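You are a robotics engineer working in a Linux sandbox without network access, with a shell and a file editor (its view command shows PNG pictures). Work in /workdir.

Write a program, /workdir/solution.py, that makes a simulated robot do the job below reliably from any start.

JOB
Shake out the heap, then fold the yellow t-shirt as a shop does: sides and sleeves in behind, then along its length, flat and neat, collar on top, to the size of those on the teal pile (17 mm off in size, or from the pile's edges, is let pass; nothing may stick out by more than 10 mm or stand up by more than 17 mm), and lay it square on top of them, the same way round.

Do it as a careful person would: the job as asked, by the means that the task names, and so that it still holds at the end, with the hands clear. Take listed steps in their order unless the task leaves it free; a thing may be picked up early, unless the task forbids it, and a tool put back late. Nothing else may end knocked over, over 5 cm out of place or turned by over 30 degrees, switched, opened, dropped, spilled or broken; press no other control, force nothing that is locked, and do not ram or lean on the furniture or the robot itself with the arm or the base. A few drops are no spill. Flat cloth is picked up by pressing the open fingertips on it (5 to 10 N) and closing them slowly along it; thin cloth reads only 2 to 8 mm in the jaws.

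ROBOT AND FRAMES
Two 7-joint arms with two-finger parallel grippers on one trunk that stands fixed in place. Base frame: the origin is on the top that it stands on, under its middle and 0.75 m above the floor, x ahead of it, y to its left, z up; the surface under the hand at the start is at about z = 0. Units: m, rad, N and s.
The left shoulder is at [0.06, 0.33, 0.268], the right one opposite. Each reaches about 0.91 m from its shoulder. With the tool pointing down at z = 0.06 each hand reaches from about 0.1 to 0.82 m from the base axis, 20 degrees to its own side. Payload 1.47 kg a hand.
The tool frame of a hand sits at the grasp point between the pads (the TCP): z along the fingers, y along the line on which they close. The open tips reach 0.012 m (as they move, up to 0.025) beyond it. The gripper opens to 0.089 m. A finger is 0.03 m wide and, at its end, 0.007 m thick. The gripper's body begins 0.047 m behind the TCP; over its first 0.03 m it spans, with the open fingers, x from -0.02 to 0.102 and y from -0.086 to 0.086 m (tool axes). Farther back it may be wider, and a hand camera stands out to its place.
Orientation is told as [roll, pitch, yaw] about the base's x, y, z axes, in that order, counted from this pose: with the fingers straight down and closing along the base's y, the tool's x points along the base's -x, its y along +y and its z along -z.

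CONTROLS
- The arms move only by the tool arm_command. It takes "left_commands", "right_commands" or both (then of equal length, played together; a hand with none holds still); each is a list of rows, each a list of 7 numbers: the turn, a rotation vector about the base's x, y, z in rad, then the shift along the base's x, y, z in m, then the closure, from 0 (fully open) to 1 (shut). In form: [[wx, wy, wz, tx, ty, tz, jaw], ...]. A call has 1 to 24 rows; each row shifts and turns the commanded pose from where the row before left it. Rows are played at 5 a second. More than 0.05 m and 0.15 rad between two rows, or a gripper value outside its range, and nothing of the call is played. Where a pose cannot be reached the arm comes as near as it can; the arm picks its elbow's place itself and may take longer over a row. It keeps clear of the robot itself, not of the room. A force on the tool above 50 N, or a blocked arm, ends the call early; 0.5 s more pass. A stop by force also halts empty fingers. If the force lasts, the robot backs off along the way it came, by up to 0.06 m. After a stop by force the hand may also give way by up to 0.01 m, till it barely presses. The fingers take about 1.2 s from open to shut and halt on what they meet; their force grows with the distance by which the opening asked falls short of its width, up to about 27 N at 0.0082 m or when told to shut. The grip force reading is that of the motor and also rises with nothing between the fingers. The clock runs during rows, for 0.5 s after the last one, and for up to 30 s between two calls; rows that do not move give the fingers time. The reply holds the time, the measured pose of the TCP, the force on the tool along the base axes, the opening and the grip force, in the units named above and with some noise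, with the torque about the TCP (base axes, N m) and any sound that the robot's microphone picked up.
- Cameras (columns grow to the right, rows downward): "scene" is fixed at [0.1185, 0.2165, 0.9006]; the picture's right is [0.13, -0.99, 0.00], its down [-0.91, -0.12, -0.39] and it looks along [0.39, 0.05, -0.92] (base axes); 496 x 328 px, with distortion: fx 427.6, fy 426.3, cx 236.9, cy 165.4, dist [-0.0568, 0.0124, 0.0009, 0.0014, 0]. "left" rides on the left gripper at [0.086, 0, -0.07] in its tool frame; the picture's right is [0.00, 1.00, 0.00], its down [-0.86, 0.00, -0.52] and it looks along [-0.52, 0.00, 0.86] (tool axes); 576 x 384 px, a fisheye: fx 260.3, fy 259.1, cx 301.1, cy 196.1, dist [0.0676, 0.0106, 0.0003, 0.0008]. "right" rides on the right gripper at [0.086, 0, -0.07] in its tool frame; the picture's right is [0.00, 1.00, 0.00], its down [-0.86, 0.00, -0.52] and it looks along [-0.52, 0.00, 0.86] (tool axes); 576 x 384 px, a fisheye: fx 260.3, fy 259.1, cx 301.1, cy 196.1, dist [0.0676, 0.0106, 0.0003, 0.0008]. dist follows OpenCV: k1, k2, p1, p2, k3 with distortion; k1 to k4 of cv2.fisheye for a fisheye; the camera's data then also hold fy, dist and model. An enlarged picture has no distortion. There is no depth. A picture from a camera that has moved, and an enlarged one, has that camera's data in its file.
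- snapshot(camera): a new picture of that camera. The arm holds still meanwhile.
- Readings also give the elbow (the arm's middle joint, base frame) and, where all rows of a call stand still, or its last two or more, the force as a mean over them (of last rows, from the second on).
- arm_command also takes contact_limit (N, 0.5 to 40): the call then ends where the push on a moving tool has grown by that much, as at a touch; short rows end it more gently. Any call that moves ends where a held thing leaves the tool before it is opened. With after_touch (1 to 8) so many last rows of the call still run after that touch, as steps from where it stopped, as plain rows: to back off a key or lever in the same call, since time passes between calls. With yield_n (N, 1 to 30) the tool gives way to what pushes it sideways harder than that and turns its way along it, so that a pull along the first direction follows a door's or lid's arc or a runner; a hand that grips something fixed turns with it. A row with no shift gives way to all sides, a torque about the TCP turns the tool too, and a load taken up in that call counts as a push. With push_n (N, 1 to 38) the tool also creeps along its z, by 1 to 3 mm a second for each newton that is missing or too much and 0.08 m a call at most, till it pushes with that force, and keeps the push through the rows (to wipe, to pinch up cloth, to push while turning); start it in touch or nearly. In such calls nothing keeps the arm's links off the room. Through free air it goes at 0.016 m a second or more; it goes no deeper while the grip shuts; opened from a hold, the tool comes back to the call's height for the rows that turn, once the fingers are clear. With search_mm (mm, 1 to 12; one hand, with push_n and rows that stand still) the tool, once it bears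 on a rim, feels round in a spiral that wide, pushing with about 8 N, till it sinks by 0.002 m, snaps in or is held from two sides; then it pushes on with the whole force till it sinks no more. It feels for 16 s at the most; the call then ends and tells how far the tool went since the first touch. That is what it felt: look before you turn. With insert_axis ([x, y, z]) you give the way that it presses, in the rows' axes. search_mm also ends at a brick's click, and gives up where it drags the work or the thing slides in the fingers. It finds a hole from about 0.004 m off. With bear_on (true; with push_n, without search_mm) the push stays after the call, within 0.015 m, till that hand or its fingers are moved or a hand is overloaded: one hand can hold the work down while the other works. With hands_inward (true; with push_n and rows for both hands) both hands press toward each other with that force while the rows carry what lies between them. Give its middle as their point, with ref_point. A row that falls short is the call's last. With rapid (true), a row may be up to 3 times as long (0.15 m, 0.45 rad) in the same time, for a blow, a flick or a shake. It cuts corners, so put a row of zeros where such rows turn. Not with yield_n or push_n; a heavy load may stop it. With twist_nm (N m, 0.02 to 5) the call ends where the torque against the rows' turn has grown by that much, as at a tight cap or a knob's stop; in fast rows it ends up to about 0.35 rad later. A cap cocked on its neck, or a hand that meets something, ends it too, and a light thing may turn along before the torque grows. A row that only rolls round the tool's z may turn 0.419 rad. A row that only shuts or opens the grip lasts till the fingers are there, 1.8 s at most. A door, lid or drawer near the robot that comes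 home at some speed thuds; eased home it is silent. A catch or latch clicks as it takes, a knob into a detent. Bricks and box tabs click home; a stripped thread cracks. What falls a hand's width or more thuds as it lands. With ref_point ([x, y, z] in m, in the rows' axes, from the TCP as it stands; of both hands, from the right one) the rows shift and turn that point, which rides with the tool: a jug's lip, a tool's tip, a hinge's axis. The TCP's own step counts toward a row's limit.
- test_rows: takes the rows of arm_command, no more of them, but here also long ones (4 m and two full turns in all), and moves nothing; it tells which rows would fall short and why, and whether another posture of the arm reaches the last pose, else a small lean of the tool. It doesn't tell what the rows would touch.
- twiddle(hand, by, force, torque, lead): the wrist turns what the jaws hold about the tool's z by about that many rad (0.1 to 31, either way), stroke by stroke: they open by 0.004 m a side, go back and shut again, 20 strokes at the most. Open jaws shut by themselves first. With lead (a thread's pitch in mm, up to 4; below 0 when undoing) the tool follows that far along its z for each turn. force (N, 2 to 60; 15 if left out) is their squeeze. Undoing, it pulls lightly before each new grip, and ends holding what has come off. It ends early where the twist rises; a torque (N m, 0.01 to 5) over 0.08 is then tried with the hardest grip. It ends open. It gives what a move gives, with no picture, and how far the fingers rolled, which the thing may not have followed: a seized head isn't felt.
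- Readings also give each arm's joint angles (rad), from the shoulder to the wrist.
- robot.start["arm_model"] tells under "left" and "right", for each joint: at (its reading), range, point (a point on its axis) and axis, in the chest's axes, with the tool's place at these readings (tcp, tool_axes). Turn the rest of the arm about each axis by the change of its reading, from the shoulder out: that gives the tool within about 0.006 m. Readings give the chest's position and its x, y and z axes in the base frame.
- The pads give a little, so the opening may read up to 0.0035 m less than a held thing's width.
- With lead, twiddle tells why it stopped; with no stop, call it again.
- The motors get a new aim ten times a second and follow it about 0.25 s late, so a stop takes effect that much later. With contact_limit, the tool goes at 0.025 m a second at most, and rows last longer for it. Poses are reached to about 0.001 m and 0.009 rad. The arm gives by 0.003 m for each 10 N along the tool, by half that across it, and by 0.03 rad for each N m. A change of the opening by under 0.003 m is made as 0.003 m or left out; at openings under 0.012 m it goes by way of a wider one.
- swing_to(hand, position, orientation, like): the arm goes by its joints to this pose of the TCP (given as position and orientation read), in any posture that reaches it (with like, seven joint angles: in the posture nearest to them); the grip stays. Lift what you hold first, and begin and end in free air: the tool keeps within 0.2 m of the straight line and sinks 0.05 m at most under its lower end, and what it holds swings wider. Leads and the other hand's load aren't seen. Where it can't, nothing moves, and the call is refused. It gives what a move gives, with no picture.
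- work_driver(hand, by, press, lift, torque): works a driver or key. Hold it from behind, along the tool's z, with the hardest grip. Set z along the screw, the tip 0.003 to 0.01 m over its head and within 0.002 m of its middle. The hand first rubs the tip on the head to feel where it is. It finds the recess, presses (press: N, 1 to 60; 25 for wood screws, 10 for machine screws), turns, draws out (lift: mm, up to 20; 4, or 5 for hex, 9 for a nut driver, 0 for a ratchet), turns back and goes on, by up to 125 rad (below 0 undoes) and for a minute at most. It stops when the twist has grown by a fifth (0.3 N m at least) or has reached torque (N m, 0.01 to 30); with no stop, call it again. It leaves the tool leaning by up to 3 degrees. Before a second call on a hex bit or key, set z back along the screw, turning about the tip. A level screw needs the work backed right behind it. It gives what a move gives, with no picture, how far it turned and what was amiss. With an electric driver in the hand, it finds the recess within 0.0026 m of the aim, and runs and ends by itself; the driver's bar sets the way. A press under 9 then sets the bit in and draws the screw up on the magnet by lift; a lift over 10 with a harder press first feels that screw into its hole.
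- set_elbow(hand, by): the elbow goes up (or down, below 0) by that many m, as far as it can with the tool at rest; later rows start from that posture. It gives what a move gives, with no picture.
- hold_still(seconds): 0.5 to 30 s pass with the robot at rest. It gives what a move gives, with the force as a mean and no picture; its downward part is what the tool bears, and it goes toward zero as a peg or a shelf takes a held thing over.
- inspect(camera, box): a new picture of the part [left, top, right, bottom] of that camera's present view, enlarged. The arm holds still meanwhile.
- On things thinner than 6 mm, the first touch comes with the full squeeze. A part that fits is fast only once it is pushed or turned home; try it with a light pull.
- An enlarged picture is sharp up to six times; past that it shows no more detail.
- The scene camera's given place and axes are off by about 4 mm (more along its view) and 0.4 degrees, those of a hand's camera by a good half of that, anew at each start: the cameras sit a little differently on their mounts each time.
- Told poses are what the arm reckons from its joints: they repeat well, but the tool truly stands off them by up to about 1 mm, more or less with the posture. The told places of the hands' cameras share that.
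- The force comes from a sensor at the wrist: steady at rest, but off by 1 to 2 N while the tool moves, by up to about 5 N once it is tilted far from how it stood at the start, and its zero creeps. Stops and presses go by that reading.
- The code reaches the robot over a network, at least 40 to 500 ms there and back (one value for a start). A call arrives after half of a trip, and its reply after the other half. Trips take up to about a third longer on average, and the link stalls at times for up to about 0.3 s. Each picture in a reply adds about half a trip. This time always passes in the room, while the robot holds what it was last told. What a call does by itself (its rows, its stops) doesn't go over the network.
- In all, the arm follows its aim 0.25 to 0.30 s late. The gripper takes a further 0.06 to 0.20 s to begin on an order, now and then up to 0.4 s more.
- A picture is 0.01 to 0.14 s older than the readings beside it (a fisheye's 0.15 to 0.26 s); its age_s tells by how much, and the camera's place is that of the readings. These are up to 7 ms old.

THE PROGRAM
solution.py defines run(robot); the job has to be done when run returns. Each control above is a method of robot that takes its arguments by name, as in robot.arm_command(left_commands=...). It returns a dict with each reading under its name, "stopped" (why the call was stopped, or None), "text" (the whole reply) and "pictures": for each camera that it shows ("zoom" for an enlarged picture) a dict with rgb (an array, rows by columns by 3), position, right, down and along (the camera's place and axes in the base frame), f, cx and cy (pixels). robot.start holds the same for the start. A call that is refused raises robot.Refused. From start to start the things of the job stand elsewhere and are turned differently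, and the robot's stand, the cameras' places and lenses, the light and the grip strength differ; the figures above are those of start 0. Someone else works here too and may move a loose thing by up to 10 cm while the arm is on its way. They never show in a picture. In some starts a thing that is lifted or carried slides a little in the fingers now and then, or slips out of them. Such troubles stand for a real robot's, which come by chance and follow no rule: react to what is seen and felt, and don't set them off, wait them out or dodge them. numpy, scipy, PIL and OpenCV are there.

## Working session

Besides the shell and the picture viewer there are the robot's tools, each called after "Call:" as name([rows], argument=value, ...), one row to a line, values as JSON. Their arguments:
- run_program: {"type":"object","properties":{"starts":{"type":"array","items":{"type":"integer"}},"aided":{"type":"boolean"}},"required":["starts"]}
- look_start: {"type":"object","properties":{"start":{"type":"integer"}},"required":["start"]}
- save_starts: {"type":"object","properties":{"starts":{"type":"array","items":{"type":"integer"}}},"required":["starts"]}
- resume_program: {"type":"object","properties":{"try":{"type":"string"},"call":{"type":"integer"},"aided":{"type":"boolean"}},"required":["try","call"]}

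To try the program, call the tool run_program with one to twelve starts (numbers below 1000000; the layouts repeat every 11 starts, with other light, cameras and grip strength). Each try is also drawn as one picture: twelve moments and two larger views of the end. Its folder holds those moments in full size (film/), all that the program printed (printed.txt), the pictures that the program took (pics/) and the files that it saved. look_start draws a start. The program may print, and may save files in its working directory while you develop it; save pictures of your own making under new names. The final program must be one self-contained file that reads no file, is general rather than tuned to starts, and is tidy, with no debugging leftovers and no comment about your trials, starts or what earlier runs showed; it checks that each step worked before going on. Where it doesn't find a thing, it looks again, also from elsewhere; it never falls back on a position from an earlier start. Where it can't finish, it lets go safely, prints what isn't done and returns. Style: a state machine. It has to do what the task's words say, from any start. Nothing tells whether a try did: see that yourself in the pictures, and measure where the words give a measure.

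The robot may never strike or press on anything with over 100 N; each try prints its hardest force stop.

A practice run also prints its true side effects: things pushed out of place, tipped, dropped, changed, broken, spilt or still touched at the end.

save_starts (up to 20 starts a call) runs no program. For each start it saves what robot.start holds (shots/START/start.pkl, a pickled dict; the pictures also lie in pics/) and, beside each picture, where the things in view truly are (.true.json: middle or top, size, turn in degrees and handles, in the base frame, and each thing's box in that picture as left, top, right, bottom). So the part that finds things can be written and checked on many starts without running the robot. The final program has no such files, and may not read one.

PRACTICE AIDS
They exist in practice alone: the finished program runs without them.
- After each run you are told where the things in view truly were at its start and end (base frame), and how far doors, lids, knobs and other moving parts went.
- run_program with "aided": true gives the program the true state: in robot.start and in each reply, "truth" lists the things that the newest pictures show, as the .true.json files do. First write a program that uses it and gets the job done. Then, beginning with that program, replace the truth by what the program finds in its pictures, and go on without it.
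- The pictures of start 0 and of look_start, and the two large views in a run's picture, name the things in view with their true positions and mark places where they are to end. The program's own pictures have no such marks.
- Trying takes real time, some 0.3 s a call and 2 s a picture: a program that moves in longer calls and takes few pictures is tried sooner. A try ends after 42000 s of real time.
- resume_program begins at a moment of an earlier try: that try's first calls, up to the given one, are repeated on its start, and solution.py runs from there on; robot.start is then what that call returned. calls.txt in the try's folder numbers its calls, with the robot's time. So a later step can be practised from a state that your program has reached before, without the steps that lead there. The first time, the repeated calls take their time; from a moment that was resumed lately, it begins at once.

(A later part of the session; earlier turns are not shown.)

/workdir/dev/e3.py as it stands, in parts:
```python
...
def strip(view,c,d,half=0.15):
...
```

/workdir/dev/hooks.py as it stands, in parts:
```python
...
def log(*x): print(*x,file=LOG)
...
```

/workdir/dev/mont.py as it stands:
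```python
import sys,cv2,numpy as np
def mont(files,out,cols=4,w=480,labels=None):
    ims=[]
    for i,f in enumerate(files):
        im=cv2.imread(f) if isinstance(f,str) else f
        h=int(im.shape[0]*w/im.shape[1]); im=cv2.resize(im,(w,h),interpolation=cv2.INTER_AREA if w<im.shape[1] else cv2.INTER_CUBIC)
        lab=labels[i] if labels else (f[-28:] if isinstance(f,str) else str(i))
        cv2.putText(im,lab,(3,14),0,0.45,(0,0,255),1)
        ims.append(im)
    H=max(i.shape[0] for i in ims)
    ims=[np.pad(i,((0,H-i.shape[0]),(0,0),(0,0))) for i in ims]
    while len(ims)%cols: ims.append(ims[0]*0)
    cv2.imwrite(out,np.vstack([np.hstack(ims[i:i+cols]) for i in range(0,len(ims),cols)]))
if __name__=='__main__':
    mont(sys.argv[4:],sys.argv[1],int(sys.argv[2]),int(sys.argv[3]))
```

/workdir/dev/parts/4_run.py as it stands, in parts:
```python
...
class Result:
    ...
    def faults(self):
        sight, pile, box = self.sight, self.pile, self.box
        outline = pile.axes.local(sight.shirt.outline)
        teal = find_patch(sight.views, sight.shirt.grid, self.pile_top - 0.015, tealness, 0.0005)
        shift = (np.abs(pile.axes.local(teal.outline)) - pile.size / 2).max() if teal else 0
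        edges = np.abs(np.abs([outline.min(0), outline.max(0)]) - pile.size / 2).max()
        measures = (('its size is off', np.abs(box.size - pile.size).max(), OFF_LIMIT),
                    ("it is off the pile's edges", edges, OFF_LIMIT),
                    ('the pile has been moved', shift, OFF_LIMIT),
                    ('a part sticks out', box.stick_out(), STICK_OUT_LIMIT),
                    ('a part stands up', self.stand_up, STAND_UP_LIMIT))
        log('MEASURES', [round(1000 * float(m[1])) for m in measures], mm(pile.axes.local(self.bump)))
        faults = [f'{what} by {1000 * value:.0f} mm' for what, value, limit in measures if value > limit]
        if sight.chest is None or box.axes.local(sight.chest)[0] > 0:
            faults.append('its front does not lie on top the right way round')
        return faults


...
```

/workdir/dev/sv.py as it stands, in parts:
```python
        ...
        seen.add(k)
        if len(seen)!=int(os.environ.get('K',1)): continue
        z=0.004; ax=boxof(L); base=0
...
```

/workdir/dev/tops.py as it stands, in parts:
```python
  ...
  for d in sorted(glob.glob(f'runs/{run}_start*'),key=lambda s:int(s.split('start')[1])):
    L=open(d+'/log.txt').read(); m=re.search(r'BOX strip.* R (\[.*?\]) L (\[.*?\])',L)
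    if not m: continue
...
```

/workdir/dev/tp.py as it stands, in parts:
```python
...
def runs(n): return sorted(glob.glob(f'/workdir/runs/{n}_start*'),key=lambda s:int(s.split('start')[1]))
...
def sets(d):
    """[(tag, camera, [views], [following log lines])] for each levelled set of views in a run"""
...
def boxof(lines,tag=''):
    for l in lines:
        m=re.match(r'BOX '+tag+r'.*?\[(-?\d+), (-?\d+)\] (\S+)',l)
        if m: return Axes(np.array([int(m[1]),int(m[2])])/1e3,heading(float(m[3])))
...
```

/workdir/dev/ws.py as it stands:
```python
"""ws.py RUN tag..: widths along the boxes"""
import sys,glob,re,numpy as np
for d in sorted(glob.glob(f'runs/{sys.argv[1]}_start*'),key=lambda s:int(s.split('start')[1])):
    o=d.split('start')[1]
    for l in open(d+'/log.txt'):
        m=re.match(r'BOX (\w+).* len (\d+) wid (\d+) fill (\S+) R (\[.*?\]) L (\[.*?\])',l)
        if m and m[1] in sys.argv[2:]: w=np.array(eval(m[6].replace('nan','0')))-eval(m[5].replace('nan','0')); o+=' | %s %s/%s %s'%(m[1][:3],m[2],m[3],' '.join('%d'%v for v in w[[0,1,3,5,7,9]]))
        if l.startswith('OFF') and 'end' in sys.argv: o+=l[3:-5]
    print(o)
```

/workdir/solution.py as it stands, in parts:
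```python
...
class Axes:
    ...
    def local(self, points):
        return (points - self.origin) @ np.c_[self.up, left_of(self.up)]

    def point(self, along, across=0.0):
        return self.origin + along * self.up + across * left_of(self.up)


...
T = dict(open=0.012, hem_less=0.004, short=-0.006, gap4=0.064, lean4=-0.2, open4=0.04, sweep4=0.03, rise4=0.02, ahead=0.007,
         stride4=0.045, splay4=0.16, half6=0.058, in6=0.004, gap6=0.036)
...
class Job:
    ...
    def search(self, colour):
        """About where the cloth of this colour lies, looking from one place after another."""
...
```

Call:
run_program(starts=[100,101,102,103,104,105,106,107,108,109,110,111], aided=true)

```text
start 100: the program ran to its end; ended at 281 s after 186 calls; force stops 0; side effects: none; picture: runs/022_start100/film.png
truly, at the start (base frame, m): yellow t-shirt middle [0.497, 0.276, 0.032], its own corners (two of the hem, then the upper outer ends) [[0.491, 0.355, 0.001], [0.501, 0.283, 0.001], [0.4, 0.224, 0.001], [0.573, 0.333, 0.001]], the middle of its top edge [0.477, 0.192, 0.005], 21% lying open; letter e tile middle [0.575, 0.241, 0.626], turned -90.0 degrees; letter m tile middle [0.575, 0.29, 0.626], turned -90.0 degrees; folded teal t-shirt middle [0.2, 0.133, 0.031], turned -78.0 degrees; letter tray middle [0.625, 0.29, 0.614], turned -90.0 degrees; folded teal t-shirt middle [0.206, 0.139, 0.01], turned -78.0 degrees
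truly, at the end (base frame, m): yellow t-shirt middle [0.165, 0.109, 0.055], its own corners (two of the hem, then the upper outer ends) [[0.223, 0.163, 0.046], [0.236, 0.066, 0.051], [0.238, 0.102, 0.049], [0.239, 0.107, 0.052]], the middle of its top edge [0.284, 0.139, 0.043], 28% lying open; folded teal t-shirt middle [0.199, 0.113, 0.031], turned -82.0 degrees; folded teal t-shirt middle [0.206, 0.137, 0.01], turned -79.0 degrees; green tea towel middle [0.338, -0.809, 0.021], its own corners [[0.424, -0.912, 0.007], [0.305, -0.827, 0.001], [0.236, -0.726, 0.035], [0.451, -0.847, 0.018]], 19% lying open; letter e tile middle [0.575, 0.241, 0.626], turned -90.0 degrees
Not done: it is off the pile's edges by 25 mm

start 101: the program ran to its end; ended at 304 s after 186 calls; force stops 0; side effects: none; picture: runs/022_start101/film.png
truly, at the start (base frame, m): yellow t-shirt middle [0.495, 0.302, 0.032], its own corners (two of the hem, then the upper outer ends) [[0.503, 0.38, 0.001], [0.499, 0.308, 0.001], [0.389, 0.269, 0.001], [0.58, 0.343, 0.001]], the middle of its top edge [0.459, 0.223, 0.005], 21% lying open; folded teal t-shirt middle [0.206, 0.067, 0.031], turned -76.0 degrees; folded teal t-shirt middle [0.212, 0.07, 0.01], turned -76.0 degrees; letter tray middle [0.625, 0.29, 0.614], turned -90.0 degrees
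truly, at the end (base frame, m): yellow t-shirt middle [0.188, 0.047, 0.058], its own corners (two of the hem, then the upper outer ends) [[0.243, 0.099, 0.046], [0.251, 0.018, 0.044], [0.261, 0.036, 0.043], [0.231, 0.036, 0.048]], the middle of its top edge [0.308, 0.079, 0.043], 27% lying open; folded teal t-shirt middle [0.204, 0.045, 0.031], turned -81.0 degrees; folded teal t-shirt middle [0.212, 0.07, 0.01], turned -76.0 degrees; green tea towel middle [0.338, -0.809, 0.021], its own corners [[0.424, -0.912, 0.007], [0.305, -0.827, 0.001], [0.236, -0.726, 0.035], [0.451, -0.847, 0.018]], 19% lying open
The shirt lies folded on the pile.

start 102: the program ran to its end; ended at 363 s after 215 calls; force stops 0; side effects: none; picture: runs/022_start102/film.png
truly, at the start (base frame, m): yellow t-shirt middle [0.467, 0.27, 0.032], its own corners (two of the hem, then the upper outer ends) [[0.433, 0.342, 0.001], [0.468, 0.277, 0.001], [0.393, 0.187, 0.001], [0.518, 0.349, 0.001]], the middle of its top edge [0.477, 0.183, 0.005], 20% lying open; folded teal t-shirt middle [0.21, 0.049, 0.031], turned -60.0 degrees; folded teal t-shirt middle [0.214, 0.046, 0.01], turned -60.0 degrees
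truly, at the end (base frame, m): yellow t-shirt middle [0.202, 0.018, 0.058], its own corners (two of the hem, then the upper outer ends) [[0.232, 0.05, 0.044], [0.281, 0.032, 0.051], [0.247, 0.025, 0.046], [0.251, 0.051, 0.05]], the middle of its top edge [0.307, 0.064, 0.063], 27% lying open; folded teal t-shirt middle [0.218, 0.012, 0.031], turned -70.0 degrees; folded teal t-shirt middle [0.219, 0.033, 0.01], turned -63.0 degrees; green tea towel middle [0.338, -0.809, 0.021], its own corners [[0.424, -0.912, 0.007], [0.305, -0.827, 0.001], [0.236, -0.726, 0.035], [0.451, -0.847, 0.018]], 19% lying open
Not done: it is off the pile's edges by 24 mm

start 103: the program ran to its end; ended at 285 s after 191 calls; force stops 0; side effects: none; picture: runs/022_start103/film.png
truly, at the start (base frame, m): yellow t-shirt middle [0.501, 0.291, 0.032], its own corners (two of the hem, then the upper outer ends) [[0.516, 0.369, 0.001], [0.506, 0.296, 0.001], [0.394, 0.267, 0.001], [0.589, 0.325, 0.001]], the middle of its top edge [0.459, 0.215, 0.005], 21% lying open; letter e tile middle [0.575, 0.388, 0.626], turned -90.0 degrees; folded teal t-shirt middle [0.235, 0.075, 0.031], turned -57.0 degrees; folded teal t-shirt middle [0.238, 0.073, 0.01], turned -57.0 degrees; letter a tile middle [0.575, 0.339, 0.626], turned -90.0 degrees; letter m tile middle [0.575, 0.29, 0.626], turned -90.0 degrees; letter tray middle [0.625, 0.29, 0.614], turned -90.0 degrees
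truly, at the end (base frame, m): yellow t-shirt middle [0.224, 0.05, 0.056], its own corners (two of the hem, then the upper outer ends) [[0.274, 0.119, 0.043], [0.307, 0.028, 0.053], [0.272, 0.077, 0.05], [0.282, 0.057, 0.059]], the middle of its top edge [0.325, 0.115, 0.043], 29% lying open; folded teal t-shirt middle [0.239, 0.055, 0.031], turned -64.0 degrees; folded teal t-shirt middle [0.24, 0.066, 0.01], turned -59.0 degrees; green tea towel middle [0.338, -0.809, 0.021], its own corners [[0.424, -0.912, 0.007], [0.305, -0.827, 0.001], [0.236, -0.726, 0.035], [0.451, -0.847, 0.018]], 19% lying open
Not done: it is off the pile's edges by 22 mm

start 104: the program ran to its end; ended at 356 s after 183 calls; force stops 0; side effects: none; picture: runs/022_start104/film.png
truly, at the start (base frame, m): yellow t-shirt middle [0.502, 0.26, 0.032], its own corners (two of the hem, then the upper outer ends) [[0.527, 0.335, 0.001], [0.507, 0.265, 0.001], [0.392, 0.251, 0.001], [0.593, 0.282, 0.001]], the middle of its top edge [0.449, 0.191, 0.005], 20% lying open; folded teal t-shirt middle [0.228, 0.081, 0.031], turned -90.0 degrees; folded teal t-shirt middle [0.233, 0.08, 0.01], turned -90.0 degrees
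truly, at the end (base frame, m): yellow t-shirt middle [0.198, 0.079, 0.058], its own corners (two of the hem, then the upper outer ends) [[0.279, 0.119, 0.043], [0.278, 0.044, 0.049], [0.221, 0.076, 0.064], [0.251, 0.083, 0.061]], the middle of its top edge [0.317, 0.077, 0.043], 26% lying open; folded teal t-shirt middle [0.228, 0.081, 0.031], turned -90.0 degrees; folded teal t-shirt middle [0.233, 0.08, 0.01], turned -90.0 degrees
The shirt lies folded on the pile.

start 105: the program ran to its end; ended at 316 s after 213 calls; force stops 0; side effects: none; picture: runs/022_start105/film.png
truly, at the start (base frame, m): yellow t-shirt middle [0.441, 0.341, 0.032], its own corners (two of the hem, then the upper outer ends) [[0.449, 0.42, 0.001], [0.445, 0.347, 0.001], [0.335, 0.308, 0.001], [0.525, 0.383, 0.001]], the middle of its top edge [0.405, 0.262, 0.005], 21% lying open; cookie stamp block middle [0.575, 0.07, 0.632], turned -90.0 degrees; folded teal t-shirt middle [0.199, 0.102, 0.031], turned -101.0 degrees; folded teal t-shirt middle [0.203, 0.093, 0.01], turned -101.0 degrees
truly, at the end (base frame, m): yellow t-shirt middle [0.164, 0.085, 0.056], its own corners (two of the hem, then the upper outer ends) [[0.249, 0.111, 0.046], [0.191, 0.026, 0.045], [0.204, 0.051, 0.043], [0.205, 0.067, 0.046]], the middle of its top edge [0.289, 0.045, 0.043], 29% lying open; folded teal t-shirt middle [0.2, 0.09, 0.01], turned -103.0 degrees; folded teal t-shirt middle [0.186, 0.071, 0.031], turned -110.0 degrees
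Not done: its size is off by 26 mm; it is off the pile's edges by 27 mm; a part sticks out by 11 mm

start 106: the program ran to its end; ended at 313 s after 203 calls; force stops 0; side effects: none; picture: runs/022_start106/film.png
truly, at the start (base frame, m): yellow t-shirt middle [0.52, 0.322, 0.032], its own corners (two of the hem, then the upper outer ends) [[0.505, 0.4, 0.001], [0.522, 0.329, 0.001], [0.428, 0.261, 0.001], [0.589, 0.387, 0.001]], the middle of its top edge [0.508, 0.236, 0.005], 20% lying open; folded teal t-shirt middle [0.214, 0.094, 0.031], turned -76.0 degrees; letter v tile middle [0.575, 0.192, 0.626], turned -90.0 degrees; folded teal t-shirt middle [0.219, 0.098, 0.01], turned -76.0 degrees; letter tray middle [0.625, 0.29, 0.614], turned -90.0 degrees
truly, at the end (base frame, m): yellow t-shirt middle [0.199, 0.083, 0.058], its own corners (two of the hem, then the upper outer ends) [[0.259, 0.13, 0.043], [0.266, 0.057, 0.045], [0.25, 0.086, 0.043], [0.26, 0.082, 0.054]], the middle of its top edge [0.313, 0.12, 0.043], 26% lying open; folded teal t-shirt middle [0.214, 0.094, 0.031], turned -76.0 degrees; folded teal t-shirt middle [0.219, 0.098, 0.01], turned -76.0 degrees; letter v tile middle [0.575, 0.192, 0.626], turned -90.0 degrees; green tea towel middle [0.338, -0.809, 0.021], its own corners [[0.424, -0.912, 0.007], [0.305, -0.827, 0.001], [0.236, -0.726, 0.035], [0.451, -0.847, 0.018]], 19% lying open
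Not done: a part sticks out by 11 mm

start 107: the program ran to its end; ended at 365 s after 207 calls; force stops 0; side effects: none; picture: runs/022_start107/film.png
truly, at the start (base frame, m): yellow t-shirt middle [0.46, 0.289, 0.032], its own corners (two of the hem, then the upper outer ends) [[0.453, 0.368, 0.001], [0.464, 0.296, 0.001], [0.363, 0.237, 0.001], [0.536, 0.346, 0.001]], the middle of its top edge [0.44, 0.205, 0.005], 21% lying open; folded teal t-shirt middle [0.2, 0.062, 0.031], turned -76.0 degrees; folded teal t-shirt middle [0.206, 0.066, 0.01], turned -76.0 degrees
truly, at the end (base frame, m): yellow t-shirt middle [0.173, 0.051, 0.058], its own corners (two of the hem, then the upper outer ends) [[0.245, 0.098, 0.051], [0.244, 0.011, 0.051], [0.217, 0.053, 0.046], [0.219, 0.023, 0.059]], the middle of its top edge [0.296, 0.085, 0.043], 27% lying open; folded teal t-shirt middle [0.198, 0.056, 0.031], turned -80.0 degrees; folded teal t-shirt middle [0.206, 0.066, 0.01], turned -76.0 degrees; green tea towel middle [0.338, -0.809, 0.021], its own corners [[0.424, -0.912, 0.007], [0.305, -0.827, 0.001], [0.236, -0.726, 0.035], [0.451, -0.847, 0.018]], 19% lying open
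Not done: a part sticks out by 11 mm

start 108: the program ran to its end; ended at 356 s after 205 calls; force stops 0; side effects: none; picture: runs/022_start108/film.png
truly, at the start (base frame, m): yellow t-shirt middle [0.498, 0.285, 0.032], its own corners (two of the hem, then the upper outer ends) [[0.499, 0.364, 0.001], [0.502, 0.291, 0.001], [0.396, 0.242, 0.001], [0.578, 0.334, 0.001]], the middle of its top edge [0.47, 0.202, 0.005], 20% lying open; folded teal t-shirt middle [0.229, 0.044, 0.031], turned -79.0 degrees; folded teal t-shirt middle [0.235, 0.049, 0.01], turned -79.0 degrees
truly, at the end (base frame, m): yellow t-shirt middle [0.214, 0.035, 0.056], its own corners (two of the hem, then the upper outer ends) [[0.303, 0.117, 0.06], [0.271, -0.005, 0.043], [0.273, 0.032, 0.052], [0.271, 0.049, 0.047]], the middle of its top edge [0.332, 0.056, 0.043], 28% lying open; folded teal t-shirt middle [0.229, 0.044, 0.031], turned -79.0 degrees; folded teal t-shirt middle [0.235, 0.049, 0.01], turned -79.0 degrees; green tea towel middle [0.339, -0.809, 0.021], its own corners [[0.424, -0.912, 0.007], [0.305, -0.827, 0.001], [0.237, -0.726, 0.035], [0.452, -0.847, 0.018]], 19% lying open
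Not done: a part stands up by 18 mm

start 109: the program ran to its end; ended at 398 s after 203 calls; force stops 0; side effects: none; picture: runs/022_start109/film.png
truly, at the start (base frame, m): yellow t-shirt middle [0.51, 0.271, 0.032], its own corners (two of the hem, then the upper outer ends) [[0.51, 0.35, 0.001], [0.514, 0.277, 0.001], [0.409, 0.226, 0.001], [0.59, 0.322, 0.001]], the middle of its top edge [0.483, 0.188, 0.005], 21% lying open; folded teal t-shirt middle [0.258, 0.041, 0.031], turned -121.0 degrees; letter v tile middle [0.575, 0.192, 0.626], turned -90.0 degrees; letter e tile middle [0.575, 0.388, 0.626], turned -90.0 degrees; cookie stamp block middle [0.625, 0.02, 0.632], turned -90.0 degrees; folded teal t-shirt middle [0.258, 0.042, 0.01], turned -121.0 degrees; letter e tile middle [0.575, 0.241, 0.626], turned -90.0 degrees; letter a tile middle [0.575, 0.339, 0.626], turned -90.0 degrees; letter k tile middle [0.625, 0.388, 0.626], turned 90.0 degrees; letter m tile middle [0.575, 0.29, 0.626], turned -90.0 degrees; letter o tile middle [0.625, 0.339, 0.626], turned -90.0 degrees; letter tray middle [0.625, 0.29, 0.614], turned -90.0 degrees
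truly, at the end (base frame, m): yellow t-shirt middle [0.238, 0.05, 0.057], its own corners (two of the hem, then the upper outer ends) [[0.312, 0.053, 0.062], [0.263, -0.007, 0.043], [0.286, 0.046, 0.046], [0.286, 0.021, 0.058]], the middle of its top edge [0.341, -0.023, 0.043], 28% lying open; folded teal t-shirt middle [0.258, 0.041, 0.031], turned -121.0 degrees; folded teal t-shirt middle [0.258, 0.042, 0.01], turned -121.0 degrees; letter v tile middle [0.575, 0.192, 0.626], turned -90.0 degrees; letter e tile middle [0.575, 0.241, 0.626], turned -90.0 degrees
Not done: its size is off by 20 mm

start 110: the program ran to its end; ended at 279 s after 188 calls; force stops 0; side effects: none; picture: runs/022_start110/film.png
truly, at the start (base frame, m): yellow t-shirt middle [0.442, 0.291, 0.032], its own corners (two of the hem, then the upper outer ends) [[0.461, 0.368, 0.001], [0.447, 0.297, 0.001], [0.333, 0.273, 0.001], [0.532, 0.321, 0.001]], the middle of its top edge [0.396, 0.218, 0.005], 21% lying open; folded teal t-shirt middle [0.214, 0.06, 0.031], turned -91.0 degrees; folded teal t-shirt middle [0.218, 0.058, 0.01], turned -91.0 degrees
truly, at the end (base frame, m): yellow t-shirt middle [0.186, 0.057, 0.059], its own corners (two of the hem, then the upper outer ends) [[0.235, 0.083, 0.047], [0.221, 0.004, 0.043], [0.25, 0.051, 0.043], [0.241, 0.031, 0.067]], the middle of its top edge [0.31, 0.063, 0.043], 27% lying open; folded teal t-shirt middle [0.214, 0.06, 0.031], turned -91.0 degrees; folded teal t-shirt middle [0.218, 0.058, 0.01], turned -91.0 degrees
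The shirt lies folded on the pile.

start 111: the program ran to its end; ended at 373 s after 198 calls; force stops 0; side effects: none; picture: runs/022_start111/film.png
truly, at the start (base frame, m): yellow t-shirt middle [0.497, 0.276, 0.032], its own corners (two of the hem, then the upper outer ends) [[0.49, 0.355, 0.001], [0.501, 0.283, 0.001], [0.4, 0.224, 0.001], [0.573, 0.334, 0.001]], the middle of its top edge [0.477, 0.192, 0.005], 21% lying open; folded teal t-shirt middle [0.2, 0.134, 0.031], turned -78.0 degrees; folded teal t-shirt middle [0.206, 0.139, 0.01], turned -78.0 degrees
truly, at the end (base frame, m): yellow t-shirt middle [0.179, 0.09, 0.057], its own corners (two of the hem, then the upper outer ends) [[0.23, 0.14, 0.043], [0.226, 0.029, 0.043], [0.23, 0.08, 0.043], [0.221, 0.092, 0.054]], the middle of its top edge [0.297, 0.114, 0.043], 28% lying open; folded teal t-shirt middle [0.2, 0.086, 0.031], turned -87.0 degrees; folded teal t-shirt middle [0.207, 0.123, 0.01], turned -81.0 degrees; green tea towel middle [0.339, -0.809, 0.021], its own corners [[0.424, -0.912, 0.007], [0.305, -0.827, 0.001], [0.237, -0.726, 0.035], [0.452, -0.847, 0.018]], 19% lying open
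Not done: it is off the pile's edges by 40 mm; a part stands up by 19 mm
```

```bash
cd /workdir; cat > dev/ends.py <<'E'
"""ends.py RUN: every inspection of each try"""
import sys,glob,re,numpy as np
for d in sorted(glob.glob(f'runs/{sys.argv[1]}_start*'),key=lambda s:int(s.split('start')[1])):
    o=d.split('start')[1]; last=''; top=0
    for l in open(d+'/log.txt'):
        if l.startswith('STATE') and l.split()[1]!='end': last=l.split()[1][:3]
        if l.startswith('BOX pile'): pt=l.split()[2][3:]
        if 'TRUTH end' in l: top=float(l.split('top')[1].split()[0])*1e3-42
        if l.startswith('MISHAP'): o+=' !'+l[7:40].strip()
        m=re.match(r'BOX (\w+).* len (\d+) wid (\d+) fill (\S+) R (\[.*?\]) L (\[.*?\])',l)
        if m and m[1]=='strip': w=np.array(eval(m[6].replace('nan','0')))-eval(m[5].replace('nan','0')); o+=' s%s/%d,%d,%d p%s'%(m[2],w[1],w[5],w[7:9].mean(),pt)
        if m and m[1]=='end': o+=' |%s %sx%s t%d'%(last,m[2],m[3],top)
        if l.startswith('OFF'): o+=' '+l[4:-5].replace(' ','')
        if l.startswith('MEASURES'): v=eval(l[9:l.index(']')+1]); o+=' e%d o%d u%d'%(v[1],v[3],v[4])
    print(o)
E
python3 dev/ends.py 022; python3 dev/sv.py 022 end 2>&1 | tail -1
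```

```text
100 s439/177,177,178 p433 |len 235x234 t40 [-16,0]-1.5 e26 o16 u14 |nud 234x197 t45 [-21,-10]0.4 e24 o4 u19 |nud 234x188 t46 [-23,-17]0.2 e26 o6 u18 |pat 231x194 t41 [-23,-20]-1.1 e25 o5 u8
101 s435/158,179,184 p411 |len 241x226 t44 [0,-1]-3.9 e22 o9 u17 |nud 237x194 t49 [-7,-10]-1.4 e13 o5 u21 |pat 237x196 t42 [-7,-11]-1.3 e15 o6 u11 |nud 237x189 t44 [-10,-13]-0.5 e16 o6 u14
102 s444/157,176,182 p399 |len 234x233 t40 [0,2]-2.9 e24 o14 u10 |nud 231x199 t43 [-6,-8]-1.3 e15 o6 u12 |nud 231x195 t44 [-9,-16]-1.3 e18 o7 u12 |nud 231x193 t46 [-11,-22]-1.5 e23 o10 u14 |pat 236x195 t43 [-9,-24]-2.1 e24 o5 u10
103 s429/173,171,174 p414 |len 231x219 t42 [-3,2]0.6 e19 o11 u13 |nud 234x199 t45 [-6,-5]-2.0 e13 o4 u18 |nud 234x188 t47 [-11,-13]-4.4 e18 o3 u18 |pat 235x194 t42 [-11,-16]-6.0 e22 o4 u9
104 s434/170,178,178 p419 |len 227x218 t41 [-14,0]1.7 e19 o10 u12 |nud 227x188 t44 [-14,-1]1.7 e17 o3 u14 |pat 227x193 t42 [-15,0]2.7 e17 o5 u14 |nud 227x182 t43 [-14,-3]1.8 e16 o6 u13
105 s437/185,190,193 p403 |len 244x232 t47 [-3,-1]-0.7 e23 o6 u13 |nud 244x207 t47 [-6,-7]-1.5 e17 o10 u13 |nud 248x202 t44 [-9,-13]-2.7 e22 o12 u13 |nud 252x198 t45 [-13,-20]-4.9 e27 o13 u15 |pat 251x199 t43 [-13,-23]-5.4 e27 o11 u13
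106 s437/169,180,180 p419 |len 229x232 t44 [-3,0]-0.2 e23 o13 u15 |nud 231x196 t48 [-3,-5]-0.4 e7 o4 u17 |pat 231x198 t45 [-4,-2]1.2 e7 o2 u17 |nud 233x192 t45 [-4,-7]0.4 e7 o8 u16 |nud 237x188 t46 [-4,-8]-0.0 e9 o11 u15
107 s439/171,177,178 p407 |len 229x215 t44 [-4,0]0.5 e15 o13 u16 |nud 232x198 t48 [-5,-1]-0.9 e7 o7 u18 |nud 231x197 t50 [-7,-3]-1.9 e11 o12 u19 |nud 233x196 t50 [-7,-3]-2.2 e12 o14 u18 |pat 232x197 t44 [-7,-7]-3.8 e13 o11 u12
108 s439/181,189,191 p425 |len 233x237 t40 [-5,-2]-1.1 e27 o8 u18 |nud 234x211 t46 [-5,-3]-0.8 e13 o7 u23 |nud 236x201 t48 [-5,-4]-1.6 e11 o5 u23 |nud 237x198 t49 [-5,-5]-2.1 e10 o10 u23 |pat 236x198 t45 [-6,-7]-2.7 e10 o8 u18
109 s435/181,182,181 p408 |len 241x223 t42 [-5,-1]-0.3 e19 o10 u12 |nud 245x200 t42 [-5,-2]-1.2 e12 o5 u13 |nud 245x198 t42 [-5,-1]-0.6 e13 o8 u14 |nud 246x195 t43 [-6,0]-0.3 e15 o10 u15 |pat 248x196 t41 [-6,-3]-1.3 e15 o8 u12
110 s437/172,175,176 p411 |len 234x212 t49 [-11,-1]-1.8 e16 o11 u18 |nud 237x193 t50 [-11,-4]-3.2 e15 o7 u18 |pat 238x196 t42 [-11,-6]-3.8 e15 o7 u11 |nud 239x182 t43 [-11,-6]-4.0 e15 o4 u11
111 s439/174,187,181 p393 |len 234x235 t49 [-8,2]1.9 e27 o12 u20 |nud 235x200 t55 [-11,-9]-0.3 e14 o4 u28 |nud 237x196 t58 [-15,-23]-1.6 e23 o8 u30 |nud 237x193 t58 [-19,-39]-2.9 e35 o11 u30 |pat 234x193 t48 [-18,-41]-4.4 e40 o7 u19
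```

View /workdir/view/a.png

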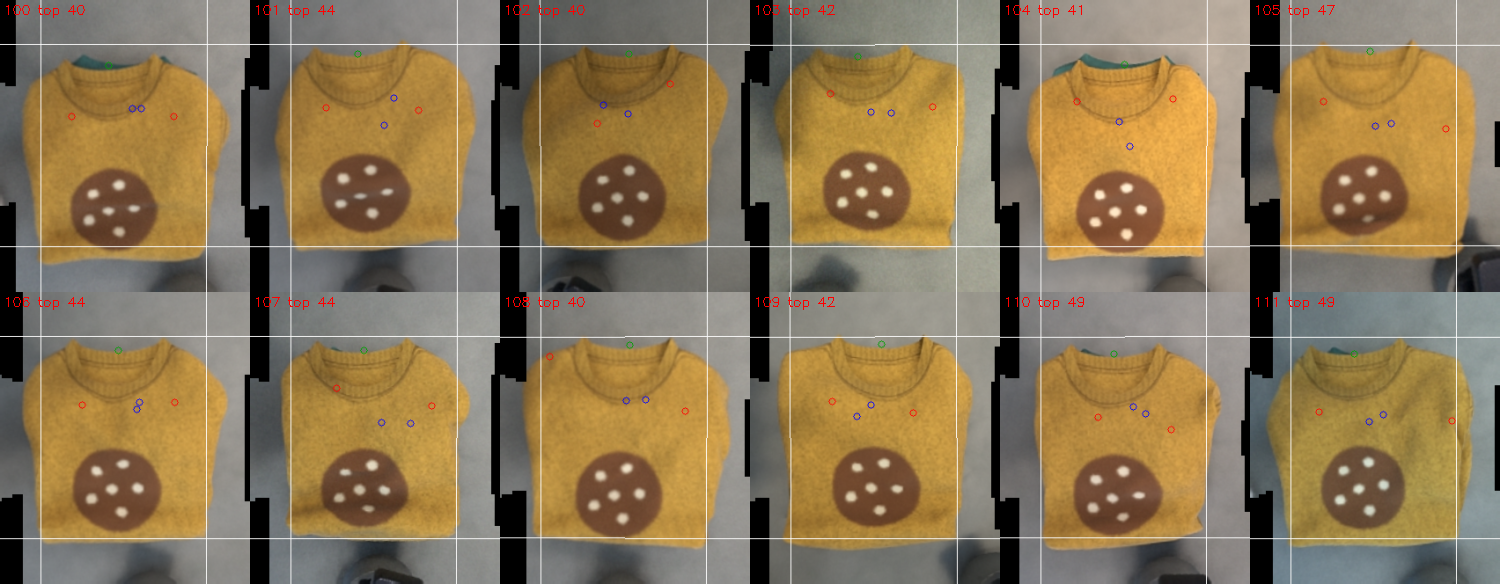

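```bash
cd /workdir; sed -i "s/if len(seen)!=int(os.environ.get('K',1)): continue/K=os.environ.get('K','1'); \n        if (k!=max(i for i,s in enumerate(S) if s[0]==tag) if K=='last' else len(seen)!=int(K)): continue/" dev/sv.py; K=2 python3 dev/sv.py 022 end h 2>&1 | tail -1; python3 - <<'E'
import sys,re,glob,numpy as np
g={'__name__':'__main__'}; exec(open('solution.py').read(),g)
for n in range(100,112):
    L=open(f'runs/022_start{n}/log.txt').read(); m=re.search(r'BOX end (\[.*?\]) (\S+)',L); ax=g['Axes'](np.array(eval(m[1]))/1e3,g['heading'](float(m[2]))); o=str(n)
    for a in(0.062,0.0):
      for half in(0.145,0.091):
        G=g['crosswise'](g['Axes'](ax.point(a),ax.up),half,0.045,0.044,0.1)
        for h,at in G.items():
            R=g['frame'](at); low=min((at[:3]+R@[x,y,0])[2] for x in(-.015,.015) for y in(-.029,.029))
            if h=='left' or low<0.043: o+=' %s(%.2f,%.2f)%d'%(h[0],*(np.c_[ax.up,g['left_of'](ax.up)].T@at[4:6]),low*1e3)
    print(o)
E
rm -f log.txt
```

```text
100 l(-0.00,0.57)36 l(0.00,0.35)39 l(-0.00,0.69)35 l(-0.00,0.47)38 r(0.00,0.24)41
101 l(-0.00,0.28)40 l(-0.00,0.09)43 l(-0.00,0.40)39 l(0.00,0.21)41
102 l(-0.00,0.33)40 l(0.00,0.14)42 l(-0.00,0.35)39 l(0.00,0.16)42
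103 l(-0.00,0.35)39 l(0.00,0.16)42 l(-0.00,0.38)39 l(0.00,0.18)42
104 l(-0.00,0.26)41 l(0.00,0.09)43 l(-0.00,0.45)38 l(-0.00,0.26)41
105 l(0.00,0.30)40 l(-0.00,0.09)43 l(0.00,0.60)36 l(0.00,0.38)39 r(0.00,0.14)42
106 l(-0.00,0.38)39 l(-0.00,0.18)42 l(-0.00,0.47)38 l(0.00,0.28)40
107 l(-0.00,0.33)40 l(0.00,0.14)42 l(-0.00,0.42)38 l(-0.00,0.23)41
108 l(0.00,0.16)42 l(0.00,-0.03)44 l(-0.00,0.28)40 l(0.00,0.09)43
109 l(0.00,-0.10)43 l(0.00,-0.10)43 l(0.00,-0.10)43 l(0.00,-0.10)43
110 l(-0.00,0.16)42 l(-0.00,-0.03)44 l(0.00,0.38)39 l(-0.00,0.19)42
111 l(-0.00,0.57)36 l(0.00,0.35)39 l(0.00,0.66)35 l(-0.00,0.45)38 r(0.00,0.22)41
```

View /workdir/view/a.png

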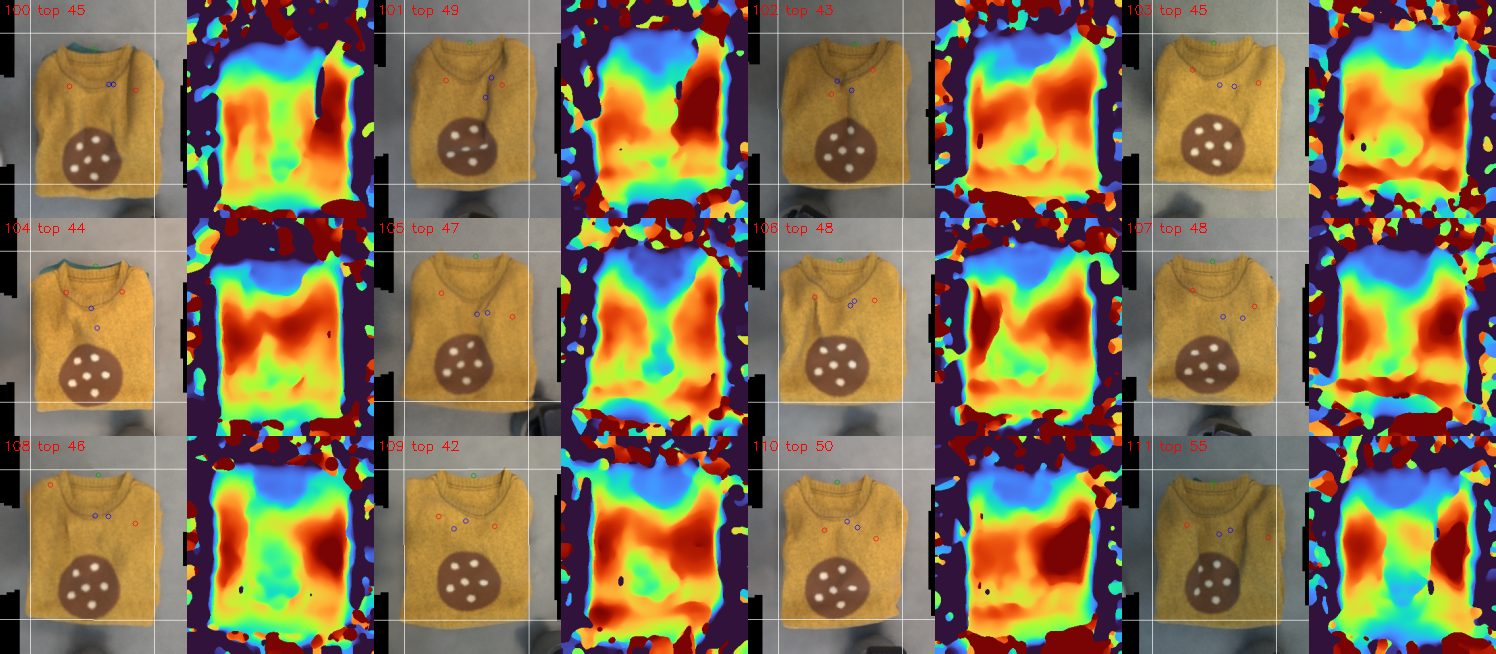

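```bash
cd /workdir; for n in 100 101 102 103 104 106 107 108 109 110; do grep " pat arm_command" runs/022_start$n/log.txt | tail -1 | sed -e 's/.* l \[[^,]*, [^,]*, \([^]]*\)\] f\[[^,]*, [^,]*, \([^]]*\)\].*/\1@\2/' | tr '\n' ' '; done; echo; python3 dev/ws.py 019 strip packet | head -6 | cut -c1-90; python3 - <<'E'
import sys,os; sys.path.insert(0,'dev')
from tp import *
g={'__name__':'__main__'}; exec(open('solution.py').read(),g)
for d in runs('022')[2:11:2]:
    S=sets(d); ax=[boxof(s[3]) for s in S if s[0].startswith('pile') and boxof(s[3])][-1]; V=[s for s in S if s[0]=='end'][0][2]; o=''
    for z in(0.012,0.02,0.028):
        b=g['fit_box'](g['find_patch'](V,g['Grid'](*g['TABLE']),0.041+z,g['yellowness']),ax.up); o+=' %dx%d'%(b.length*1e3,b.width*1e3)
    print(d[-3:],o,[np.round(np.r_[ax.local(v.position[:2]),v.position[2]],2).tolist() for v in V])
E
rm -f log.txt
```

```text
0.079@3.8 0.079@4.1 0.08@4.3 0.079@3.5 0.08@3.2 0.08@4.6 0.081@4.1 0.082@3.3 0.08@3.7 0.082@3.7 
100 | str 437/193 167 171 179 186 188 186 | pac 226/202 189 194 198 199 192 182
101 | str 433/187 159 164 178 181 183 179 | pac 222/203 127 187 192 202 192 183
102 | str 437/190 182 183 181 184 184 181 | pac 233/202 181 194 196 200 189 184
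103 | str 441/193 172 185 181 183 184 177 | pac 231/224 173 185 196 210 223 203
104 | str 439/190 182 177 176 176 177 179 | pac 216/195 169 183 189 194 190 183
105 | str 445/186 170 177 177 181 180 171 | pac 214/204 167 185 189 199 198 179
102  234x232 227x226 221x220 [[-0.06, -0.0, 0.34], [-0.0, -0.0, 0.34], [0.06, -0.0, 0.34]]
104  226x218 221x212 213x205 [[-0.06, 0.0, 0.35], [-0.0, 0.0, 0.35], [0.06, 0.0, 0.35]]
106  230x233 223x226 216x221 [[-0.06, 0.0, 0.35], [-0.0, 0.0, 0.35], [0.06, 0.0, 0.35]]
108  235x237 228x231 223x225 [[-0.06, 0.0, 0.36], [0.0, 0.0, 0.36], [0.06, 0.0, 0.36]]
110  233x211 227x207 221x199 [[-0.06, -0.0, 0.35], [-0.0, -0.0, 0.35], [0.06, -0.0, 0.35]]
```

```bash
cd /workdir; ls dev dev/parts; wc -l dev/parts/*.py
```

```text
dev:
all.sh
armconst.py
bak018
bak019
bak020
base.py
cam.py
ctl.pkl
dry.py
e1.py
e2.py
e3.py
ends.py
env.py
fake.py
fitctl.py
fitctl2.py
gates.py
hooks.py
ids.py
keep_m3.py
kin.py
lib1.py
m1.py
m2.py
m3.py
m4.py
m5.py
m6.py
m7.py
mk.sh
mock.py
mockrun.py
mont.py
mot.py
mv.py
nth.sh
old_3_job.py
old_4_run.py
orth.py
parts
pics.sh
qs.sh
smoke.py
spy.py
sv.py
swv.py
t1.py
t2.py
t3.py
t4.py
t5.py
tops.py
tp.py
ws.py

dev/parts:
0_head.py
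1_see.py
2_move.py
3_job.py
4_run.py
   76 dev/parts/0_head.py
  353 dev/parts/1_see.py
  350 dev/parts/2_move.py
  131 dev/parts/3_job.py
  327 dev/parts/4_run.py
 1237 total
```

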